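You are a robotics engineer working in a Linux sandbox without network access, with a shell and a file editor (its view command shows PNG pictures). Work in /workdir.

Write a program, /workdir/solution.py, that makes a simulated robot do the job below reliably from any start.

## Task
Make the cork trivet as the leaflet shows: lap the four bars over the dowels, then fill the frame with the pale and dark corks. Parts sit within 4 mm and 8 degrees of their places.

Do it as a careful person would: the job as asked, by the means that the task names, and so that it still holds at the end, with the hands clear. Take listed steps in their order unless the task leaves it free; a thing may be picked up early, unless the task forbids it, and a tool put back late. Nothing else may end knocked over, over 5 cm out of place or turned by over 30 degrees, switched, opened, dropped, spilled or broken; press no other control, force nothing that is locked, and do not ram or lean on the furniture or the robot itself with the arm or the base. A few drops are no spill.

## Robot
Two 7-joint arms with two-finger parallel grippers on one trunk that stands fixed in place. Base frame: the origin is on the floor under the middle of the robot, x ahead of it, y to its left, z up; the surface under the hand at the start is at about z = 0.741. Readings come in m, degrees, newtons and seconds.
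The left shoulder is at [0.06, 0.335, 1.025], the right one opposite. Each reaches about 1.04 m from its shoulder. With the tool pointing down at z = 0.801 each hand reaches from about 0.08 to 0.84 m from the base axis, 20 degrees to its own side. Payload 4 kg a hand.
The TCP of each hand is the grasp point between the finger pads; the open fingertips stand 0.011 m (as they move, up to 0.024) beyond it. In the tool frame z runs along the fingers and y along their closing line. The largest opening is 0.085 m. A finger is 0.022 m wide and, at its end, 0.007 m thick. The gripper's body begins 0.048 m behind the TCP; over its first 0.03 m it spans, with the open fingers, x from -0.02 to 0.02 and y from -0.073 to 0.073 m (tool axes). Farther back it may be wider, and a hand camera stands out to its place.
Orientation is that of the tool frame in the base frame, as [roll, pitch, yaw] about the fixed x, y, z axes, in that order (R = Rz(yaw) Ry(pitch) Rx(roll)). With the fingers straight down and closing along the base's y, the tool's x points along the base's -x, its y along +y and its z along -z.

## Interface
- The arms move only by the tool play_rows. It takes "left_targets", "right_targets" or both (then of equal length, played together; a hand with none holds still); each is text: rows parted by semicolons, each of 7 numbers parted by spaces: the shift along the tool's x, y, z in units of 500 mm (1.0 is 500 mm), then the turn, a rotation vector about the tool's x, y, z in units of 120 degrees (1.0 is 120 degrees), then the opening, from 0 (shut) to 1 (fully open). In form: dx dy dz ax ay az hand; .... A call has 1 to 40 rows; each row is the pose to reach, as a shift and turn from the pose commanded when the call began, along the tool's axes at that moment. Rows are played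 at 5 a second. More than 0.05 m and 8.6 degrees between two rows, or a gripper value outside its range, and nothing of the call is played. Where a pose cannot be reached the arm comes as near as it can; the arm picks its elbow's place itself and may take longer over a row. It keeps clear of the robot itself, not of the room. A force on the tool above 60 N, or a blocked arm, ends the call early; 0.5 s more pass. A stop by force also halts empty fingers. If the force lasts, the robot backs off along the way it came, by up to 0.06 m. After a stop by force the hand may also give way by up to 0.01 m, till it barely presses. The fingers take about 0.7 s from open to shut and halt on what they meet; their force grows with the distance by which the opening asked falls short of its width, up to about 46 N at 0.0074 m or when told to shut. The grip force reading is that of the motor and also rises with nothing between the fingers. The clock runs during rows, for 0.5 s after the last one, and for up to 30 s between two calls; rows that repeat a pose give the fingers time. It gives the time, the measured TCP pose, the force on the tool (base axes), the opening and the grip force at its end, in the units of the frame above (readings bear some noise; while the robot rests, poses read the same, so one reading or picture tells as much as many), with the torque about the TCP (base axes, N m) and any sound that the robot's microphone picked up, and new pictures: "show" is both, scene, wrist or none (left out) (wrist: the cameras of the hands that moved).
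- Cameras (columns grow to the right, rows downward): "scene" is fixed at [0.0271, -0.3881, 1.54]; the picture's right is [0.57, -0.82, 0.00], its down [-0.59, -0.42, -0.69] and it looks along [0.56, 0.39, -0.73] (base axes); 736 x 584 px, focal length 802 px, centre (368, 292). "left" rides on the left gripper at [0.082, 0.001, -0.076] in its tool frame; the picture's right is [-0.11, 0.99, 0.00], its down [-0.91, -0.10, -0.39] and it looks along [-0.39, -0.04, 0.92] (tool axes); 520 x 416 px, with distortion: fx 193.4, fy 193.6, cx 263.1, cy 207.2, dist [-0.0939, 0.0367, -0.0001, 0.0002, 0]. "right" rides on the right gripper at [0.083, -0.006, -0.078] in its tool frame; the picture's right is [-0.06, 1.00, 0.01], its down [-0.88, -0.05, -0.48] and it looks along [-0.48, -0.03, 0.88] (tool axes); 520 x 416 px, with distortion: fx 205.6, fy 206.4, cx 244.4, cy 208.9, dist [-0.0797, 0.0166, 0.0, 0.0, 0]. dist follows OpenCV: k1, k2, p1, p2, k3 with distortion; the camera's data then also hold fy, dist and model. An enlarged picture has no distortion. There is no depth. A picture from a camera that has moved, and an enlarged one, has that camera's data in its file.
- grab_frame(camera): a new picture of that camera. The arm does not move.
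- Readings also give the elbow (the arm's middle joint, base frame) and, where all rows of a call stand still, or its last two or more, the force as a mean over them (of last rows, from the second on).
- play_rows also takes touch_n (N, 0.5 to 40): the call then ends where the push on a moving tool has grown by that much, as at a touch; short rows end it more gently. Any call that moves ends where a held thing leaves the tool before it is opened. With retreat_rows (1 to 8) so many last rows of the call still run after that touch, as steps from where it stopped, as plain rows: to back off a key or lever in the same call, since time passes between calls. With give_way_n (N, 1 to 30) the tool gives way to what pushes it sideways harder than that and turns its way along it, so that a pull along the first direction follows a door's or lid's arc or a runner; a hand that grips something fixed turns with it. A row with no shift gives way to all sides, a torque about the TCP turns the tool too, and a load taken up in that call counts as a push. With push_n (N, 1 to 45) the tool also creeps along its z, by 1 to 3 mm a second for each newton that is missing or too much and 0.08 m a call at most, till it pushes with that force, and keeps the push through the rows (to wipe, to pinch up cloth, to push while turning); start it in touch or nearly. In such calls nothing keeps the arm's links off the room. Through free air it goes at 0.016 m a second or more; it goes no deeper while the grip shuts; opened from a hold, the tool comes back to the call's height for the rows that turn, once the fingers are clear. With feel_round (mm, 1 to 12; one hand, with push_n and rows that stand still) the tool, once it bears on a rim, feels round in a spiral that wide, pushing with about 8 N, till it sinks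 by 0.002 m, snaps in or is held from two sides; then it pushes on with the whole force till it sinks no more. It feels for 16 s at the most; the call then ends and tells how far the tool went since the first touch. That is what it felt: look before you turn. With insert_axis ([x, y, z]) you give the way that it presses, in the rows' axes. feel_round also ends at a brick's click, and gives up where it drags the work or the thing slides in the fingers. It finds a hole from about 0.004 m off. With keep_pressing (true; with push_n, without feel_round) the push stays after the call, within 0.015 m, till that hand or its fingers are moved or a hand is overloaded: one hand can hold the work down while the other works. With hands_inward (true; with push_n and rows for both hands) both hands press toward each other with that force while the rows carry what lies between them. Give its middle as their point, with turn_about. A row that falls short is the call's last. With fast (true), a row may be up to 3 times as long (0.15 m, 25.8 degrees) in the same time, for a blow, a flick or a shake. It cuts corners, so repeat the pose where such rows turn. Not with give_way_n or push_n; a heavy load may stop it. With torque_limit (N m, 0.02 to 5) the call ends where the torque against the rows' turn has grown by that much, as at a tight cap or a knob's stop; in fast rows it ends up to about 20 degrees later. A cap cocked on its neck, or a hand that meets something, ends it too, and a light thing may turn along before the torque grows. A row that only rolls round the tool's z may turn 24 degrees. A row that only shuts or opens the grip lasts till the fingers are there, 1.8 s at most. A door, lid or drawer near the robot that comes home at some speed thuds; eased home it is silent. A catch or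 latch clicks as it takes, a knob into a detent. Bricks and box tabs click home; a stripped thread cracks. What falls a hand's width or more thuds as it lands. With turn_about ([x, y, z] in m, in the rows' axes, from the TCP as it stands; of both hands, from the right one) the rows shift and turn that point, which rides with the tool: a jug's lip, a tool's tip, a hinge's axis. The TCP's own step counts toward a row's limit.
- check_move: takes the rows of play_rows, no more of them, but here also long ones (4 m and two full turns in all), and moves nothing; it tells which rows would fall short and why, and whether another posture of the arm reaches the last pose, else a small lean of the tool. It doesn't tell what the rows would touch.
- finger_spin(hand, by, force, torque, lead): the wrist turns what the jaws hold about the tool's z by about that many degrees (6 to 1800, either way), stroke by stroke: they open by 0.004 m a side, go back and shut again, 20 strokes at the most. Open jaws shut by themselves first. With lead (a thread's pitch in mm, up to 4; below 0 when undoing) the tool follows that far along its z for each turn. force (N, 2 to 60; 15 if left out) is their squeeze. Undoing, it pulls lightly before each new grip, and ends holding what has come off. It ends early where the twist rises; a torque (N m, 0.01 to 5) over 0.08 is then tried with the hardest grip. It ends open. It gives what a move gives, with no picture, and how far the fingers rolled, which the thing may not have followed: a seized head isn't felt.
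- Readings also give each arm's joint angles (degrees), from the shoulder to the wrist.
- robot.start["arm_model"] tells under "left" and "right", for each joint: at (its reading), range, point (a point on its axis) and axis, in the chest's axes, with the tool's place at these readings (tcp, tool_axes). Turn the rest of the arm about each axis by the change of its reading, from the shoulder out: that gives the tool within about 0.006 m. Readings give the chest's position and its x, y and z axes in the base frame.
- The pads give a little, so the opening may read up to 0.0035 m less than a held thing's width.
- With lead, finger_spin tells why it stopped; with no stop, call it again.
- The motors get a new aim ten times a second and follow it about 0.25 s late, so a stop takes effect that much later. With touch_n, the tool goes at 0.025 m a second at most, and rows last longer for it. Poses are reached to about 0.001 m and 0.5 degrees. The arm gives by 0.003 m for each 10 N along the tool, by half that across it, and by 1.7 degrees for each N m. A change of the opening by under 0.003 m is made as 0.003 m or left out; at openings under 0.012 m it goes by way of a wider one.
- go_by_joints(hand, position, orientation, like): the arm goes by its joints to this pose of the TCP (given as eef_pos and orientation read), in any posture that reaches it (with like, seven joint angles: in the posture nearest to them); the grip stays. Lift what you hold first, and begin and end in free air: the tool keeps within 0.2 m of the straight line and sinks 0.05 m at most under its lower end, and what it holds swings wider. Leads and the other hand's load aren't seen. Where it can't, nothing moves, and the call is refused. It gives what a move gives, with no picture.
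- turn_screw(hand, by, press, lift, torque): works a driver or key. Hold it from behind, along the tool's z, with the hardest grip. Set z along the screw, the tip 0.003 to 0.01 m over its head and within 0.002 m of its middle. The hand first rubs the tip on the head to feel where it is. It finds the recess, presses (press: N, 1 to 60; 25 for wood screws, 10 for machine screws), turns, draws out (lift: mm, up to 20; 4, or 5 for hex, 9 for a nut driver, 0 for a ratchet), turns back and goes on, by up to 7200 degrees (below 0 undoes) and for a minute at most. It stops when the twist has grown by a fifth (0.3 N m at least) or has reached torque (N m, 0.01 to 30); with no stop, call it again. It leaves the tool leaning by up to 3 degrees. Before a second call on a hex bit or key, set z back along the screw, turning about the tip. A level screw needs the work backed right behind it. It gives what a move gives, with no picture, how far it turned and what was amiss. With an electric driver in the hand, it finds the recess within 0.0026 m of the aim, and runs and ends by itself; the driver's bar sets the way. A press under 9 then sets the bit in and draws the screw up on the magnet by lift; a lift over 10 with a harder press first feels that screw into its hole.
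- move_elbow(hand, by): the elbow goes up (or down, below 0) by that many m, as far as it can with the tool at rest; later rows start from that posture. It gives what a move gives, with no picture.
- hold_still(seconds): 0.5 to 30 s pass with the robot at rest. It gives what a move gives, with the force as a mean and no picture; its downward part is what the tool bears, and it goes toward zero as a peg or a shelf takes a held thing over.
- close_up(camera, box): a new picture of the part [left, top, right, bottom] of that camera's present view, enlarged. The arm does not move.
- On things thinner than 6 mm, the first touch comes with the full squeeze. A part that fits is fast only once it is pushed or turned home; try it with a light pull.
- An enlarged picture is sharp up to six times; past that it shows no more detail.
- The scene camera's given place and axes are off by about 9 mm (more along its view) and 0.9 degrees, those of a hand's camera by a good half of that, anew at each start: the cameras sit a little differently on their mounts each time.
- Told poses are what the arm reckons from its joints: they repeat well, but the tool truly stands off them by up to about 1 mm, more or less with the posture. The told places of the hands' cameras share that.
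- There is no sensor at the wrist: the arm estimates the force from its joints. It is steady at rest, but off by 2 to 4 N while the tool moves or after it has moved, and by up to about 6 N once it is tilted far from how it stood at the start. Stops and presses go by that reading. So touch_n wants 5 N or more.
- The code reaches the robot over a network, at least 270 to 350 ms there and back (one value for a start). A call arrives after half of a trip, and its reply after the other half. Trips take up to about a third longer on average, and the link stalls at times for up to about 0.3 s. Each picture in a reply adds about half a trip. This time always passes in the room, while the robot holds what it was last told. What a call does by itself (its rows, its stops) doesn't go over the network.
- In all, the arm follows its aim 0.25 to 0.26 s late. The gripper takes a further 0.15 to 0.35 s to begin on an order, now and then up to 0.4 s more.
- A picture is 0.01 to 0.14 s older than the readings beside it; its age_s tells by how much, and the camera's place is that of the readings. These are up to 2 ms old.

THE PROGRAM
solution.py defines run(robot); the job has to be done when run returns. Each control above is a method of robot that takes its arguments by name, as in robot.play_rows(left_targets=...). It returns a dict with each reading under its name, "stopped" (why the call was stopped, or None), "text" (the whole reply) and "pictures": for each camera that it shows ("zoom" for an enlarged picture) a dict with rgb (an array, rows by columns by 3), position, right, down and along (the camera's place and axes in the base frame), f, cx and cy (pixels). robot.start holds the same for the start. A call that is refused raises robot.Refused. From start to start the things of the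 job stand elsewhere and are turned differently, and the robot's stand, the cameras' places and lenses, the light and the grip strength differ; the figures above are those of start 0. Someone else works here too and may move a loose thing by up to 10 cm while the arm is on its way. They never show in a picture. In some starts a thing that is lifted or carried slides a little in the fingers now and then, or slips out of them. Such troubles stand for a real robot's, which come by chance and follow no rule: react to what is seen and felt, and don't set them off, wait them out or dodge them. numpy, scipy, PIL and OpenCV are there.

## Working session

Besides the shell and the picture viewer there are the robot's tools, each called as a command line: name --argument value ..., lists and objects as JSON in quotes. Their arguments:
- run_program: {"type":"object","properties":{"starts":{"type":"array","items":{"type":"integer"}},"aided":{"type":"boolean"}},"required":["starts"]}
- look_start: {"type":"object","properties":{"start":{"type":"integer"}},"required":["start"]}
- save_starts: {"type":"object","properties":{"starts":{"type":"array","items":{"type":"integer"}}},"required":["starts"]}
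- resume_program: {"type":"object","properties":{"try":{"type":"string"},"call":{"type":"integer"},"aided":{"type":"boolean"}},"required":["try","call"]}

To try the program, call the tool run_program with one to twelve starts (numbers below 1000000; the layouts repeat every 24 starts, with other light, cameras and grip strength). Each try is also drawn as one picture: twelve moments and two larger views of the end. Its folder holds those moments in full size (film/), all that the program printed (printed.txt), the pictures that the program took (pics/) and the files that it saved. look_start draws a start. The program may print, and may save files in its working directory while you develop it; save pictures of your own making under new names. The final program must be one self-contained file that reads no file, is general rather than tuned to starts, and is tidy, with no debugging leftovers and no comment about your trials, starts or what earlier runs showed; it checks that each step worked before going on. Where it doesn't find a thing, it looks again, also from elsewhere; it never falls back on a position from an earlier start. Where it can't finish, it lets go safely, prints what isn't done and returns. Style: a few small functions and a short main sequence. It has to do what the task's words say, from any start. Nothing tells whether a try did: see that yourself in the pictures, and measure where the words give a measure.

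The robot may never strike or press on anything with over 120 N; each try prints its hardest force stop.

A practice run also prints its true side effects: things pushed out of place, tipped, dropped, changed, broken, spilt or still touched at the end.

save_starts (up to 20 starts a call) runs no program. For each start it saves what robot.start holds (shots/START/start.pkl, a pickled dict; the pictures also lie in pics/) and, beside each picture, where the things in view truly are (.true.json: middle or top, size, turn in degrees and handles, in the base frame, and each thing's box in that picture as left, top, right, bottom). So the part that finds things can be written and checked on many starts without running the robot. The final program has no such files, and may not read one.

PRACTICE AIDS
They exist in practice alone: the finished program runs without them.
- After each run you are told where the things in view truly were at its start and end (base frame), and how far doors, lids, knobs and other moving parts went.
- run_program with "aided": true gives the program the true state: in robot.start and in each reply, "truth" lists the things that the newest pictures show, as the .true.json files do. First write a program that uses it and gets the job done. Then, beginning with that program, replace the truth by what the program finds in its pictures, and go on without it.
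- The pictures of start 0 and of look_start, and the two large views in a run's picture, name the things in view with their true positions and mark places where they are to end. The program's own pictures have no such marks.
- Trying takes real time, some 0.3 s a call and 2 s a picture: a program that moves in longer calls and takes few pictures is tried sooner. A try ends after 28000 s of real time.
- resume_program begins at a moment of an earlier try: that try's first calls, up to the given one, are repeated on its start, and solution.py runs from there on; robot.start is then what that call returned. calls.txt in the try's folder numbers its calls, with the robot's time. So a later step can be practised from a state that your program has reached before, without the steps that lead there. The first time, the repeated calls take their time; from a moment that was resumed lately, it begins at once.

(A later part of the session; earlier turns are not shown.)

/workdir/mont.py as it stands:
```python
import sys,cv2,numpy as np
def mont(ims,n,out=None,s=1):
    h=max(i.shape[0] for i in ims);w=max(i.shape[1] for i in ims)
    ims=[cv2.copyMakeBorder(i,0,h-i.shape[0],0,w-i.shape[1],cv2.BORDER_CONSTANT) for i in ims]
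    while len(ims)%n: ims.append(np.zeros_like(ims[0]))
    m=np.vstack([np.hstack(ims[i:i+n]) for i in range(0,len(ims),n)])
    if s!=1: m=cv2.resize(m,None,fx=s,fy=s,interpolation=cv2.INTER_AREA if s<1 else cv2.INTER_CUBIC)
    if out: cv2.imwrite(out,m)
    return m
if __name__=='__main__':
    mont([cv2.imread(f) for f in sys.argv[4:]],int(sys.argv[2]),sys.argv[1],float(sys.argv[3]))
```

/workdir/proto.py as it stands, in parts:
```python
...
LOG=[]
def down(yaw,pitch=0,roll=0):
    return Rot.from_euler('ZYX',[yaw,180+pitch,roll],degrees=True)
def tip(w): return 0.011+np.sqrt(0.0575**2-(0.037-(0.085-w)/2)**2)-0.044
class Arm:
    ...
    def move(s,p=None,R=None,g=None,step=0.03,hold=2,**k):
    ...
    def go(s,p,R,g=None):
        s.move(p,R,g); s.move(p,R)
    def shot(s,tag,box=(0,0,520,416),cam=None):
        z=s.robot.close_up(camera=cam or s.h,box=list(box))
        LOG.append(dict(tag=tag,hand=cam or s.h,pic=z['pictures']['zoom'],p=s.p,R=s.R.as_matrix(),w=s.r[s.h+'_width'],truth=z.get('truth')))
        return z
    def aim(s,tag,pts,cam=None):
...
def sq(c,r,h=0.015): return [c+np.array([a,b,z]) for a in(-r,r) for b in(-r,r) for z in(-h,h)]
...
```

View /workdir/tmp/m1.png

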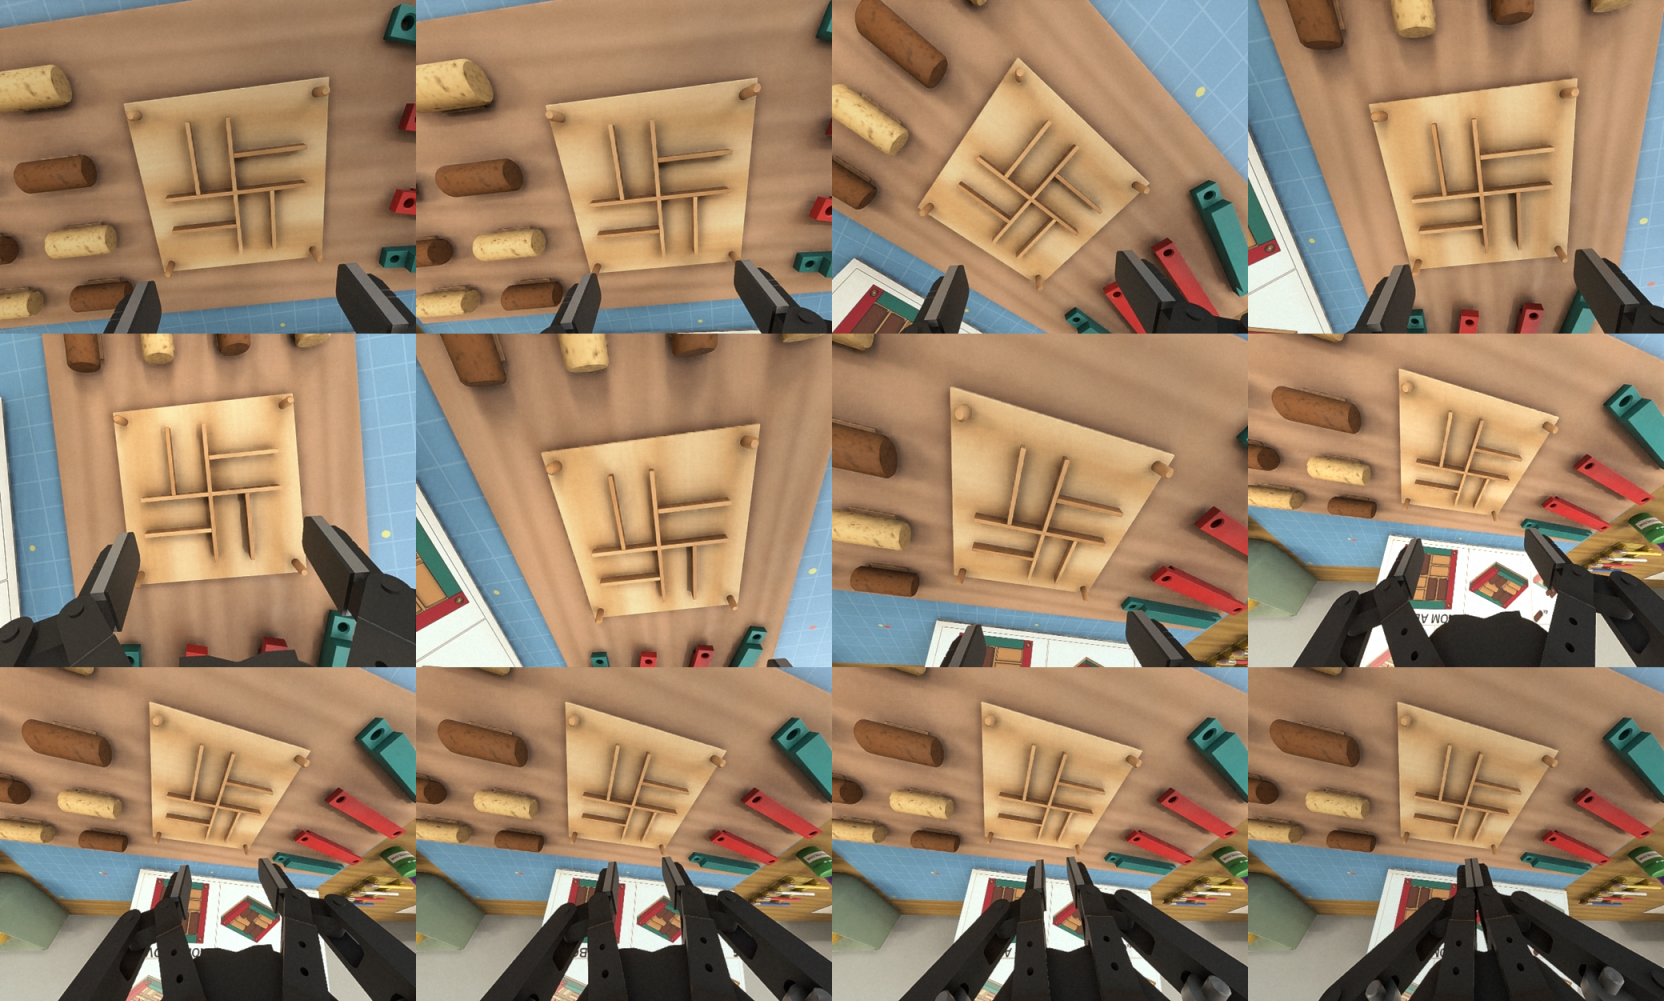

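View /workdir/tmp/m2.png

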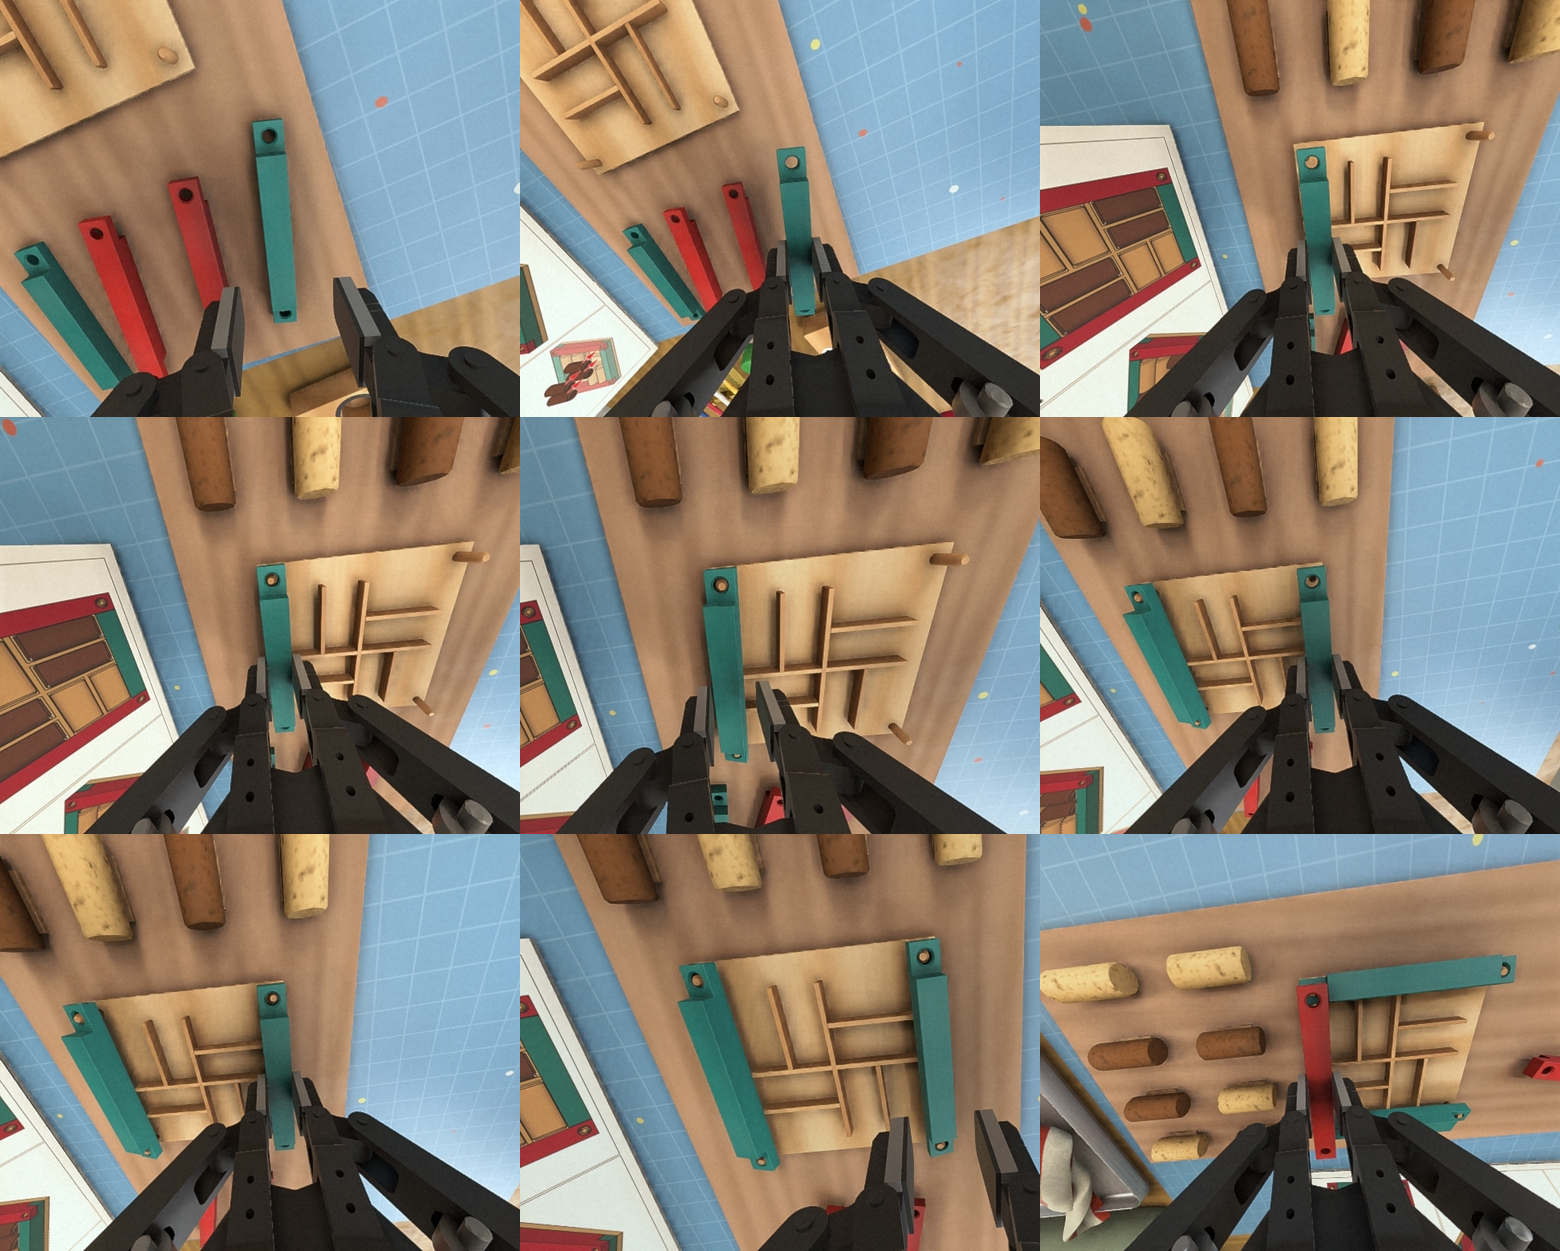

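```bash
cd /workdir; cat > geo.py <<'E'
import numpy as np, cv2, pickle
from scipy.spatial.transform import Rotation as Rot
from scipy.optimize import least_squares
from scipy.ndimage import map_coordinates
S=pickle.load(open('runs/004_start0/log.pkl','rb'))
def boxes(g):
    L,t,rt,rh,re,ro=g[:6]
    B=[((-L/2,-L/2,-t),(L/2,L/2,0)),((-re,-rt/2,0),(re,rt/2,rh)),((-rt/2,-re,0),(rt/2,re,rh))]
    B+=[((rt/2,ro-rt/2,0),(re,ro+rt/2,rh)),((-re,-ro-rt/2,0),(-rt/2,-ro+rt/2,rh)),((-ro-rt/2,rt/2,0),(-ro+rt/2,re,rh)),((ro-rt/2,-re,0),(ro+rt/2,-rt/2,rh))]
    return np.array(B)
def edges(B,n=14):
    P=[];T=[]
    for bi,(lo,hi) in enumerate(B):
        for a in range(3):
            b,c=(a+1)%3,(a+2)%3
            for i in(0,1):
                for j in(0,1):
                    k=n if (a!=2 and (hi-lo)[a]>0.02) else 1
                    for u in (np.arange(k)+.5)/k:
                        p=np.zeros(3);p[a]=lo[a]+u*(hi-lo)[a];p[b]=(lo,hi)[i][b];p[c]=(lo,hi)[j][c]
                        P.append(p);T.append(np.eye(3)[a])
    return np.array(P),np.array(T)
def hidden(P,C,B):
    D=C-P
    with np.errstate(all='ignore'):
        t0=(B[None,:,0]+2e-5-P[:,None])/D[:,None];t1=(B[None,:,1]-2e-5-P[:,None])/D[:,None]
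    a=np.minimum(t0,t1).max(2);b=np.maximum(t0,t1).min(2)
    return ((a<b)&(b>0)).any(1)
def cam(pic,h):
    M=np.array([pic['right'],pic['down'],pic['along']])
    return pic['position']+M.T@h[:3],Rot.from_rotvec(h[3:]).as_matrix()@M
def proj(pic,h,P):
    C,M=cam(pic,h);q=(P-C)@M.T
    return q[:,:2]/q[:,2:]*pic['f']+[pic['cx']-.5,pic['cy']-.5]
def world(x,P): return Rot.from_rotvec([0,0,x[3]]).apply(P)+x[:3]
def search(img,uv,n,rad,sig):
    s=np.arange(-rad,rad+.01,.5);t=np.c_[-n[:,1],n[:,0]]
    G=uv[:,None,None]+s[None,:,None,None]*n[:,None,None]+np.arange(-2,3)[None,None,:,None]*t[:,None,None]
    V=np.stack([map_coordinates(img[...,c],[G[...,1],G[...,0]],order=1).mean(2) for c in range(3)],-1)
    g=np.linalg.norm(V[:,2:]-V[:,:-2],axis=-1);s=s[1:-1]
    pk=(g[:,1:-1]>=g[:,2:])&(g[:,1:-1]>g[:,:-2])
    k=(g[:,1:-1]*pk*np.exp(-.5*(s[1:-1]/sig)**2)).argmax(1)+1;i=np.arange(len(k))
    a,b,c=g[i,k-1],g[i,k],g[i,k+1]
    return s[k]+.25*np.clip((a-c)/(a-2*b+c-1e-9),-1,1),b
if __name__=='__main__':
    V=S[:7]
    x=np.r_[0.614,-0.06,0.7525,np.radians(-11),np.zeros(6),0.142,0.0055,0.003,0.01,0.0535,0.0275]
    imgs=[cv2.GaussianBlur(v['pic']['rgb'].astype('f4'),(0,0),.6) for v in V]
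    for it,(rad,sig) in enumerate([(25,15)]*3+[(12,8)]*3+[(6,3)]*4+[(4,1.5)]*6):
        B=boxes(x[10:]);P,T=edges(B);Ms=[]
        for v,img in zip(V,imgs):
            C,_=cam(v['pic'],x[4:10]);Cl=Rot.from_rotvec([0,0,-x[3]]).apply(C-x[:3])
            ok=~hidden(P,Cl,B)
            ok&=~((np.abs(P[:,2])<1e-6)&(np.abs(P[:,:2]).max(1)<0.06))
            if it<6: ok&=(np.abs(P[:,2])<1e-6)
            idx=np.nonzero(ok)[0]
            uv=proj(v['pic'],x[4:10],world(x,P[idx]));t=proj(v['pic'],x[4:10],world(x,P[idx]+1e-3*T[idx]))-uv
            n=np.c_[-t[:,1],t[:,0]]/np.linalg.norm(t,axis=1)[:,None]
            d,st=search(img,uv,n,rad,sig);k=st>6
            Ms.append((idx[k],(uv+d[:,None]*n)[k],n[k]))
        x0=x.copy()
        def res(x):
            P,_=edges(boxes(x[10:]))
            r=[((proj(v['pic'],x[4:10],world(x,P[i]))-q)*n).sum(1) for v,(i,q,n) in zip(V,Ms)]
            return np.r_[np.concatenate(r),(x[11:]-x0[11:])*1e3]
        o=least_squares(res,x,loss='cauchy',f_scale=sig/3,x_scale=1e-3,max_nfev=8);x=o.x
        print(it,np.median(np.abs(o.fun)).round(2),(x[:3]*1e3).round(1),np.degrees(x[3]).round(2),(x[4:7]*1e3).round(1),np.degrees(x[7:10]).round(2),(x[10:]*1e3).round(2))
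    np.save('tmp/x0.npy',x)
    from mont import mont
    out=[]
    P,_=edges(boxes(x[10:]))
    for v,(i,q,n) in zip(V,Ms):
        im=cv2.resize(v['pic']['rgb'][...,::-1],None,fx=2,fy=2,interpolation=cv2.INTER_CUBIC)
        uv=proj(v['pic'],x[4:10],world(x,P[i]));r=((uv-q)*n).sum(1)
        sh=np.linalg.lstsq(n[abs(r)<1.5],r[abs(r)<1.5],rcond=None)[0];print(sh.round(2),v['pic']['f'])
        for u in uv: cv2.circle(im,tuple(((u+.25)*2*16).astype(int)),20,(255,0,0),-1,cv2.LINE_AA,4)
        out.append(im)
    mont([out[1],out[5]],2,'tmp/m1.png',0.9)
E
python3 geo.py
```

```text
0 0.24 [615.5 -59.2 751.2] -10.58 [-4.1  5.1 -9.3] [0.06 0.2  0.27] [142.18   5.5    3.    10.    53.5   27.5 ]
1 0.21 [615.4 -59.2 752.1] -10.43 [-4.4  4.9 -9.9] [0.23 0.1  0.31] [141.96   5.5    3.    10.    53.5   27.5 ]
2 0.2 [615.4 -59.2 752.1] -10.44 [-4.4  4.9 -9.9] [0.23 0.09 0.31] [141.95   5.5    3.    10.    53.5   27.5 ]
3 0.16 [615.5 -59.2 752. ] -10.48 [ -4.1   5.5 -10.3] [0.06 0.18 0.32] [142.4   5.5   3.   10.   53.5  27.5]
4 0.17 [615.5 -59.2 752. ] -10.49 [ -4.1   5.5 -10.4] [0.03 0.18 0.32] [142.55   5.5    3.    10.    53.5   27.5 ]
5 0.17 [615.5 -59.2 752. ] -10.49 [ -4.1   5.5 -10.4] [0.03 0.18 0.32] [142.54   5.5    3.    10.    53.5   27.5 ]
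6 0.21 [615.5 -59.2 752.3] -10.47 [ -4.1   5.8 -10.2] [-0.01  0.18  0.34] [ 1.4215e+02 -1.3000e-01  2.9300e+00  9.6600e+00  5.3770e+01  2.7730e+01]
7 0.2 [615.5 -59.1 752.5] -10.47 [ -4.1   5.8 -10.3] [-0.02  0.19  0.35] [142.32   0.34   2.92   9.42  53.86  27.76]
8 0.2 [615.5 -59.2 752.2] -10.46 [ -4.2   5.8 -10.3] [-0.01  0.17  0.34] [142.27  -0.34   2.93   9.69  53.85  27.76]
9 0.2 [615.5 -59.1 752.4] -10.46 [ -4.1   5.8 -10.3] [-0.01  0.17  0.35] [142.32   0.25   2.93   9.49  53.86  27.76]
10 0.19 [615.5 -59.2 752.3] -10.44 [ -4.2   5.9 -10.3] [-0.02  0.17  0.36] [142.27  -0.63   3.     9.86  53.82  27.77]
11 0.18 [615.5 -59.2 752.3] -10.44 [ -4.1   5.8 -10.3] [-0.01  0.18  0.36] [ 1.4225e+02 -1.0000e-02  3.0000e+00  9.8600e+00  5.3820e+01  2.7780e+01]
12 0.17 [615.5 -59.2 752.1] -10.44 [ -4.2   5.9 -10.4] [-0.02  0.17  0.35] [1.4245e+02 2.0000e-02 3.0000e+00 9.8900e+00 5.3890e+01 2.7810e+01]
13 0.18 [615.5 -59.2 752.1] -10.45 [ -4.2   5.9 -10.4] [-0.02  0.17  0.35] [1.4242e+02 3.0000e-02 3.0000e+00 9.8800e+00 5.3890e+01 2.7800e+01]
14 0.17 [615.5 -59.2 752.1] -10.45 [ -4.2   5.9 -10.4] [-0.02  0.17  0.35] [1.4242e+02 3.0000e-02 3.0000e+00 9.8700e+00 5.3880e+01 2.7800e+01]
15 0.18 [615.5 -59.2 752.1] -10.45 [ -4.2   5.9 -10.4] [-0.02  0.17  0.35] [1.4242e+02 3.0000e-02 3.0000e+00 9.8700e+00 5.3890e+01 2.7800e+01]
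[-0.11  0.06] 320.5
[0.16 0.09] 243.5
[-0.01  0.11] 267.6
[-0.3   0.24] 290.4
[ 0.22 -0.3 ] 297.4
[0.07 0.04] 313.4
[ 0.06 -0.42] 255.7
```

View /workdir/tmp/m1.png

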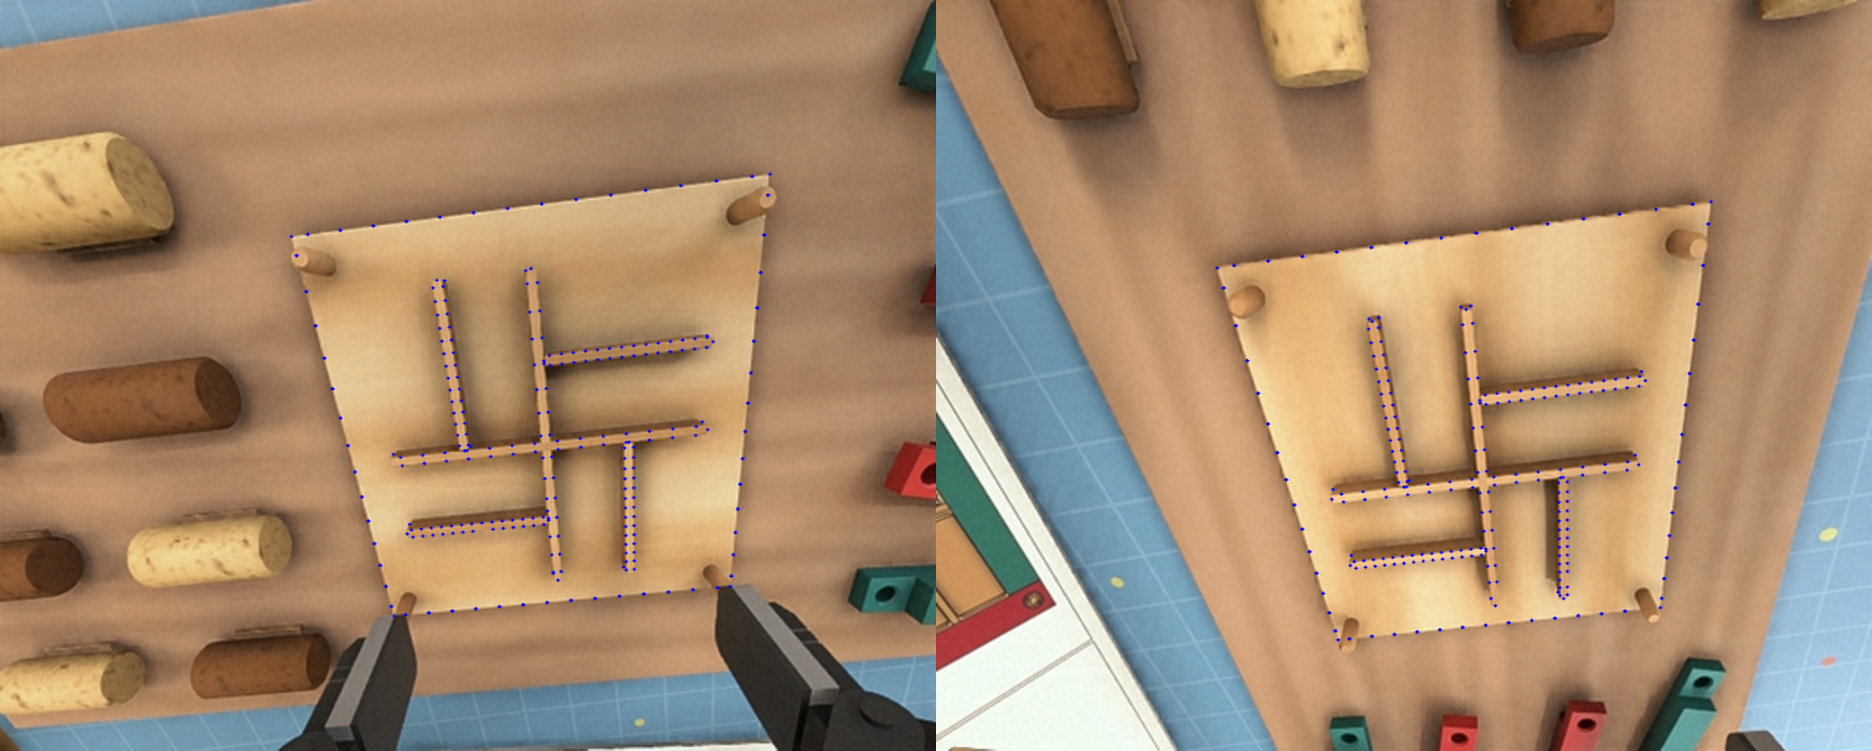

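```bash
cd /workdir; cat proto.py > solution.py; cat >> solution.py <<'E'
def main(robot):
    T=robot.start['truth']
    B=[t for t in T if t['name']=='trivet base'][0]
    b=np.array(B['centre']);L=B['size'][0];yaw=B['yaw']+90;z0=B['foot_top_z'][0]
    Rb=Rot.from_euler('z',yaw,degrees=True)
    l,r=Arm(robot,'left'),Arm(robot,'right')
    r.move([0.4,-0.35,1.05],down(-30))
    R=down(yaw,-10)
    l.go(b+Rb.apply([-0.06,0.0,0.04]),R)
    l.aim('base',sq(b,0.07))
    for xy in[(-0.0626,0.0626),(-0.054,0.0),(0,0.054)]:
        l.aim('detail',sq(b+Rb.apply([*xy,0]),0.018,0.018))
    bars=[t for t in T if 'bar' in t['name']]
    bars.sort(key=lambda t:t['centre'][0])
    l.move(l.p+[0,0,0.05])
    for t in bars[:2]:
        c=np.array(t['centre']);a=t['yaw']%180;ax=np.array([np.cos(np.radians(a)),np.sin(np.radians(a)),0])
        for yw,pt in((a,0),(a-80,-5)):
            l.go(c+[0,0,0.06],down(yw,pt)); l.aim('bar',sq(c,0.07))
            for e in(-1,1): l.aim('barend',sq(c+e*0.06*ax,0.018))
    l.move([0.4,0.35,1.0],down(30))
    for y,pt,dz,off in[(0,0,0.08,0),(-45,15,0.08,0),(-90,0,0.08,0),(-90,20,0.12,0),(-10,-20,0.08,0)]:
        R=down(yaw+y,pt); p=b+[0,0,dz]-R.apply([off+0.02,0,0])
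        r.go(p,R); r.aim('base',sq(b,0.07))
    corks=[t for t in T if 'cork' in t['name']]
    corks.sort(key=lambda t:(t['name'][0]=='d',-t['centre'][1]))
    q=L/142.4
    for t,(xy,a) in zip([corks[0],corks[1],corks[4],corks[5]],[((14,-28),0),((41.6,-28),0),((-28,-14),-90),((-28,-41.6),-90)]):
        c=np.array(t['centre']);R=down(yaw);ln,dia=t['size'][:2]
        r.go(c+[0,0,0.07],R,0.062); r.aim('cork',sq(c,0.03))
        zg=z0+dia-0.010+tip(ln)
        r.move([c[0],c[1],zg+0.02]);r.move([c[0],c[1],zg],touch_n=8)
        r.move(g=0)
        r.move([c[0],c[1],zg+0.05]); r.shot('held')
        d=b+Rb.apply([*xy,0])*q;R=down(yaw+a)
        r.move([d[0],d[1],zg+0.05],R); r.go([d[0],d[1],zg+0.03],R); r.aim('over',sq(b,0.07))
        r.move([d[0],d[1],zg+0.0055+0.006],R,touch_n=8,step=0.004)
        r.move(g=ln+0.005)
        r.move(r.p+[0,0,0.06]); r.aim('after',sq(b,0.07))
        print([ (t['name'],t['centre'],t['yaw'],t['tilt']) for t in LOG[-1]['truth'] if 'cork' in t['name'] or 'base' in t['name']])
    r.move(g=0)
    for k in range(2):
        r.go([b[0]-0.1,b[1],z0+0.04],down(0))
        r.move([b[0]-0.1,b[1],z0+0.015],touch_n=6,step=0.002);print(r.p)
E
```

```text
(no output)
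```

run_program --starts '[0]' --aided true

```text
start 0: the program ran to its end; ended at 185 s after 115 calls; force stops 0; side effects: tv board is still touched; picture: runs/005_start0/film.png
truly, at the start (base frame, m): trivet base middle [0.614, -0.06, 0.759], turned -101.0 degrees; teal frame bar middle [0.571, 0.13, 0.756], turned -116.0 degrees; teal frame bar middle [0.734, 0.118, 0.756], turned 76.0 degrees; red frame bar middle [0.626, 0.133, 0.756], turned 67.0 degrees; red frame bar middle [0.688, 0.123, 0.756], turned -114.0 degrees; pale cork middle [0.505, -0.172, 0.759], turned -101.0 degrees; pale cork middle [0.488, -0.259, 0.759], turned 79.0 degrees; dark cork middle [0.675, -0.204, 0.759], turned 79.0 degrees; dark cork middle [0.602, -0.281, 0.759], turned 79.0 degrees; pale cork middle [0.618, -0.194, 0.759], turned -101.0 degrees; pale cork middle [0.658, -0.292, 0.759], turned 79.0 degrees; dark cork middle [0.562, -0.183, 0.759], turned -101.0 degrees; dark cork middle [0.545, -0.27, 0.759], turned 79.0 degrees; green poster colour jar middle [0.714, 0.266, 0.763], turned -76.0 degrees; project board middle [0.614, -0.06, 0.745], turned -101.0 degrees; paint caddy middle [0.608, 0.394, 0.753], turned -91.0 degrees
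truly, at the end (base frame, m): trivet base middle [0.614, -0.06, 0.759], turned -101.0 degrees; teal frame bar middle [0.571, 0.13, 0.755], turned -116.0 degrees; teal frame bar middle [0.734, 0.118, 0.755], turned 76.0 degrees; red frame bar middle [0.626, 0.133, 0.755], turned 67.0 degrees; red frame bar middle [0.688, 0.123, 0.755], turned -114.0 degrees; pale cork middle [0.623, -0.091, 0.765], turned -101.0 degrees; pale cork middle [0.488, -0.259, 0.759], turned 79.0 degrees; dark cork middle [0.579, -0.099, 0.765], turned -11.0 degrees; dark cork middle [0.602, -0.281, 0.759], turned 79.0 degrees; pale cork middle [0.766, -0.118, 0.752], turned -104.0 degrees; pale cork middle [0.658, -0.292, 0.759], turned 79.0 degrees; dark cork middle [0.585, -0.069, 0.765], turned 169.0 degrees; dark cork middle [0.545, -0.27, 0.759], turned 79.0 degrees; project board middle [0.614, -0.06, 0.745], turned -101.0 degrees; paint caddy middle [0.608, 0.394, 0.753], turned -91.0 degrees; green bangle middle [0.499, 0.59, 0.747], turned 39.0 degrees
2, 28.5, 59.0, 34.7] None
right t 163.3 err [ 0.3 -0.3 -0.5] [ 0.2 -0.1 -0.1] F [-1.1, -2.1, -0.1] w 0.0496 46.2 q [8.6, 54.0, -30.2, 77.6, 29.3, 56.0, 34.1] None
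right t 165.2 err [0.  0.  0.1] [0. 0. 0.] F [-1.2, -2.1, 0.0] w 0.0552 0.0 q [8.6, 54.0, -30.2, 77.6, 29.3, 56.0, 34.1] None
right t 166.8 err [-0.1  0.4  0.2] [-0.  -0.1 -0. ] F [-4.1, -0.2, -1.0] w 0.0552 0.1 q [8.0, 49.4, -32.0, 74.6, 26.7, 63.1, 36.1] None
[('trivet base', [0.614, -0.06, 0.759], -101.0, 0), ('pale cork', [0.623, -0.091, 0.765], -101.0, 9), ('pale cork', [0.488, -0.259, 0.759], 79.0, 0), ('dark cork', [0.579, -0.099, 0.765], -11.0, 18), ('dark cork', [0.602, -0.281, 0.759], 79.0, 0), ('pale cork', [0.766, -0.118, 0.752], -104.0, 117), ('pale cork', [0.658, -0.292, 0.759], 79.0, 0), ('dark cork', [0.585, -0.069, 0.765], 169.0, 7), ('dark cork', [0.545, -0.27, 0.759], 79.0, 0)]
right t 169.6 err [-0.1  0.  -0.3] [0.  0.1 0. ] F [-4.1, -0.2, -1.0] w 0.0 36.9 q [8.0, 49.4, -32.0, 74.7, 26.7, 63.1, 36.1] None
right t 173.9 err [ 0.5  0.1 -0.1] [-0.1  0.  -0. ] F [-2.4, -0.3, -0.4] w 0.0 36.7 q [3.6, 58.4, -51.4, 86.7, 50.2, 60.1, 112.1] None
right t 175.3 err [-0.1 -0.4  0. ] [-0.1  0.  -0. ] F [-1.5, -0.5, -0.7] w 0.0 36.8 q [3.6, 58.3, -51.4, 86.9, 50.3, 60.0, 112.0] None
right t 178.5 err [-0.6 -0.1  8.7] [0. 0. 0.] F [-2.7, -0.1, 1.0] w 0.0 36.7 q [4.0, 59.6, -50.2, 87.4, 51.3, 58.3, 111.2] stopped in row 12 (right hand): the force on the tool changed by as much as was asked; the commanded pose now lies on the row's line, as far along as the tool got
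    ["stopped in row 12 (right hand): the force on the tool changed by as much as was asked; the commanded pose now lies on the row's line, as far along as the tool got"]
[ 0.5134 -0.0601  0.7707]
right t 180.1 err [0.3 0.1 0.2] [-0.1  0.  -0. ] F [-3.3, -2.5, -2.3] w 0.0 37.0 q [3.7, 58.2, -51.1, 86.8, 50.0, 59.9, 112.1] None
right t 181.5 err [0.3 0.2 0.2] [-0.1  0.  -0. ] F [-3.3, -2.4, -2.2] w 0.0 37.4 q [3.7, 58.2, -51.1, 86.8, 50.0, 59.9, 112.1] None
right t 184.5 err [-0.2 -0.1  8.7] [0. 0. 0.] F [-2.3, -0.1, 0.1] w 0.0 37.3 q [4.2, 59.5, -50.0, 87.3, 51.1, 58.2, 111.4] stopped in row 11 (right hand): the force on the tool changed by as much as was asked; the commanded pose now lies on the row's line, as far along as the tool got
    ["stopped in row 11 (right hand): the force on the tool changed by as much as was asked; the commanded pose now lies on the row's line, as far along as the tool got"]
[ 0.5138 -0.0601  0.7707]
```

```bash
cd /workdir; cut -c1-170 runs/005_start0/printed.txt | sed -n 26,52p; python3 - <<'E'
import pickle,cv2
from mont import mont
S=pickle.load(open('runs/005_start0/log.pkl','rb'))
print([(i,s['tag']) for i,s in enumerate(S)])
g=lambda k:S[k]['pic']['rgb'][...,::-1]
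mont([g(k) for k in [1,2,3,5,8,9,11,14,15]],3,'tmp/m1.png')
mont([g(k) for k in [21,22,23,24,25,28,31,35,36]],3,'tmp/m2.png')
E
```

```text
right t 72.3 err [-0.3 -0.1  0.2] [0. 0. 0.] F [-4.2, -1.9, -0.5] w 0.0624 0.1 q [-10.6, 51.6, -51.0, 98.5, 48.4, 54.8, 109.1] None
right t 74.4 err [ 0.4  0.2 -0.4] [0. 0. 0.] F [-2.5, -1.2, -0.6] w 0.0624 0.1 q [-10.2, 53.9, -50.4, 99.1, 51.2, 53.1, 107.1] None
right t 76.4 err [ 0.2 -0.2  0.5] [ 0.4  0.2 -0. ] F [-2.7, -2.8, -0.5] w 0.0496 45.9 q [-10.6, 54.1, -50.7, 98.9, 50.8, 53.2, 107.6] None
right t 78.1 err [-0.3  0.  -0.5] [0. 0. 0.] F [1.0, 1.0, 1.6] w 0.0496 45.7 q [-12.5, 49.7, -54.4, 97.1, 46.1, 58.6, 110.9] None
right t 81.1 err [0.  0.4 0.7] [-0.  -0.1 -0. ] F [-2.8, -2.1, -0.7] w 0.0496 45.7 q [2.6, 61.6, -50.7, 63.8, 45.5, 73.1, 119.8] None
right t 82.6 err [ 0.  -0.1 -0.3] [-0.1 -0.1  0.1] F [-2.8, -0.5, -0.3] w 0.0496 46.0 q [2.6, 63.0, -49.9, 64.9, 46.2, 70.9, 119.3] None
right t 84.1 err [ 0.  -0.1 -0.1] [-0.1 -0.1  0.1] F [-2.8, -0.5, -0.3] w 0.0496 45.4 q [2.6, 63.0, -49.9, 64.9, 46.2, 70.9, 119.3] None
right t 86.9 err [0.  0.1 0.3] [-0.1 -0.1  0.1] F [-1.7, -2.5, -0.6] w 0.0496 45.8 q [2.7, 64.3, -49.1, 65.6, 46.9, 69.1, 118.8] None
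right t 88.7 err [0.1 0.1 0.3] [0. 0. 0.] F [-1.7, -2.5, -0.5] w 0.0552 0.0 q [2.7, 64.3, -49.1, 65.6, 46.9, 69.1, 118.8] None
right t 90.5 err [-0.4  0.  -0.2] [0. 0. 0.] F [-3.1, -1.3, -1.1] w 0.0552 0.0 q [2.5, 60.4, -52.0, 62.5, 45.2, 75.7, 120.4] None
[('trivet base', [0.614, -0.06, 0.759], -101.0, 0), ('pale cork', [0.623, -0.091, 0.765], -101.0, 9), ('pale cork', [0.488, -0.259, 0.759], 79.0, 0), ('dark cork', [0.675
right t 93.1 err [-0.3 -0.5  0. ] [ 0.2  0.2 -0.4] F [-2.1, -0.3, -2.0] w 0.0624 0.0 q [-10.5, 58.6, -51.8, 74.0, 45.8, 68.6, 125.0] None
right t 94.6 err [ 0.5  0.2 -0.2] [-0.2 -0.1  0.1] F [-1.4, 0.7, -0.1] w 0.0624 0.0 q [-10.1, 58.5, -51.7, 74.0, 46.1, 68.7, 125.1] None
right t 96.6 err [-0.8  0.3 -0.3] [0. 0. 0.] F [-2.0, -1.4, 1.7] w 0.0624 0.1 q [-9.9, 60.4, -50.3, 75.5, 47.5, 65.6, 124.0] None
right t 98.6 err [0.3 0.1 0. ] [0. 0. 0.] F [-2.3, 0.7, 1.8] w 0.0624 0.1 q [-9.9, 62.4, -50.4, 75.9, 49.5, 64.3, 122.9] None
right t 100.7 err [0.  0.  0.3] [0. 0. 0.] F [-2.5, 1.1, 2.0] w 0.0496 45.1 q [-10.0, 62.4, -50.4, 75.9, 49.5, 64.3, 122.9] None
right t 102.4 err [-0.1 -0.3 -0.1] [0. 0. 0.] F [-3.3, -1.0, 0.3] w 0.0496 45.8 q [-10.4, 58.5, -52.3, 74.0, 46.5, 69.2, 124.9] None
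right t 105.0 err [-0.1  0.5  0.1] [ 0.1 -0.   0.2] F [-0.7, -1.8, 0.8] w 0.0496 45.2 q [3.5, 64.1, -50.2, 56.8, 45.4, 76.0, 124.2] None
right t 106.5 err [ 0.1 -0.5  0.1] [ 0.1 -0.   0.1] F [-3.5, -2.2, -2.6] w 0.0496 45.6 q [3.3, 65.3, -49.5, 57.9, 45.9, 73.8, 123.7] None
right t 108.0 err [ 0.  -0.4 -0.1] [ 0.1 -0.  -0.3] F [-1.7, -1.7, -3.0] w 0.0496 45.3 q [3.3, 65.3, -49.4, 57.9, 45.9, 73.7, 123.3] None
right t 110.8 err [ 0.  -0.2 -0.4] [0.  0.1 0.2] F [-4.2, -0.8, -1.2] w 0.0496 45.5 q [3.4, 66.6, -48.8, 58.7, 46.5, 71.9, 123.3] None
right t 112.6 err [0.  0.1 0.2] [0. 0. 0.] F [-4.2, -0.8, -1.2] w 0.0552 0.1 q [3.4, 66.6, -48.8, 58.7, 46.5, 71.9, 123.3] None
right t 114.3 err [-0.4  0.7  0.2] [ 0.1 -0.1 -0. ] F [-2.2, -1.7, -1.1] w 0.0552 0.0 q [3.5, 62.9, -51.5, 55.4, 45.2, 78.6, 124.7] None
[('trivet base', [0.614, -0.06, 0.759], -101.0, 0), ('pale cork', [0.623, -0.091, 0.765], -101.0, 9), ('pale cork', [0.488, -0.259, 0.759], 79.0, 0), ('dark cork', [0.675
right t 117.1 err [0.1 0.1 0.8] [-0.3  0.2 -0.3] F [-0.5, 0.1, -0.1] w 0.0624 0.0 q [-11.3, 53.8, -52.3, 86.0, 45.7, 63.5, 117.8] None
right t 118.6 err [ 0.2 -0.1  0. ] [-0.  -0.2  0.2] F [-1.9, -1.2, 1.6] w 0.0624 0.1 q [-11.6, 53.8, -52.4, 86.6, 46.1, 62.7, 118.0] None
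right t 120.6 err [-0.8  0.1 -0.6] [0. 0. 0.] F [-3.7, -0.6, -0.1] w 0.0624 0.1 q [-11.4, 56.3, -51.8, 87.9, 48.9, 60.3, 116.0] None
[(0, 'base'), (1, 'detail'), (2, 'detail'), (3, 'detail'), (4, 'bar'), (5, 'barend'), (6, 'barend'), (7, 'bar'), (8, 'barend'), (9, 'barend'), (10, 'bar'), (11, 'barend'), (12, 'barend'), (13, 'bar'), (14, 'barend'), (15, 'barend'), (16, 'base'), (17, 'base'), (18, 'base'), (19, 'base'), (20, 'base'), (21, 'cork'), (22, 'held'), (23, 'over'), (24, 'after'), (25, 'cork'), (26, 'held'), (27, 'over'), (28, 'after'), (29, 'cork'), (30, 'held'), (31, 'over'), (32, 'after'), (33, 'cork'), (34, 'held'), (35, 'over'), (36, 'after')]
```

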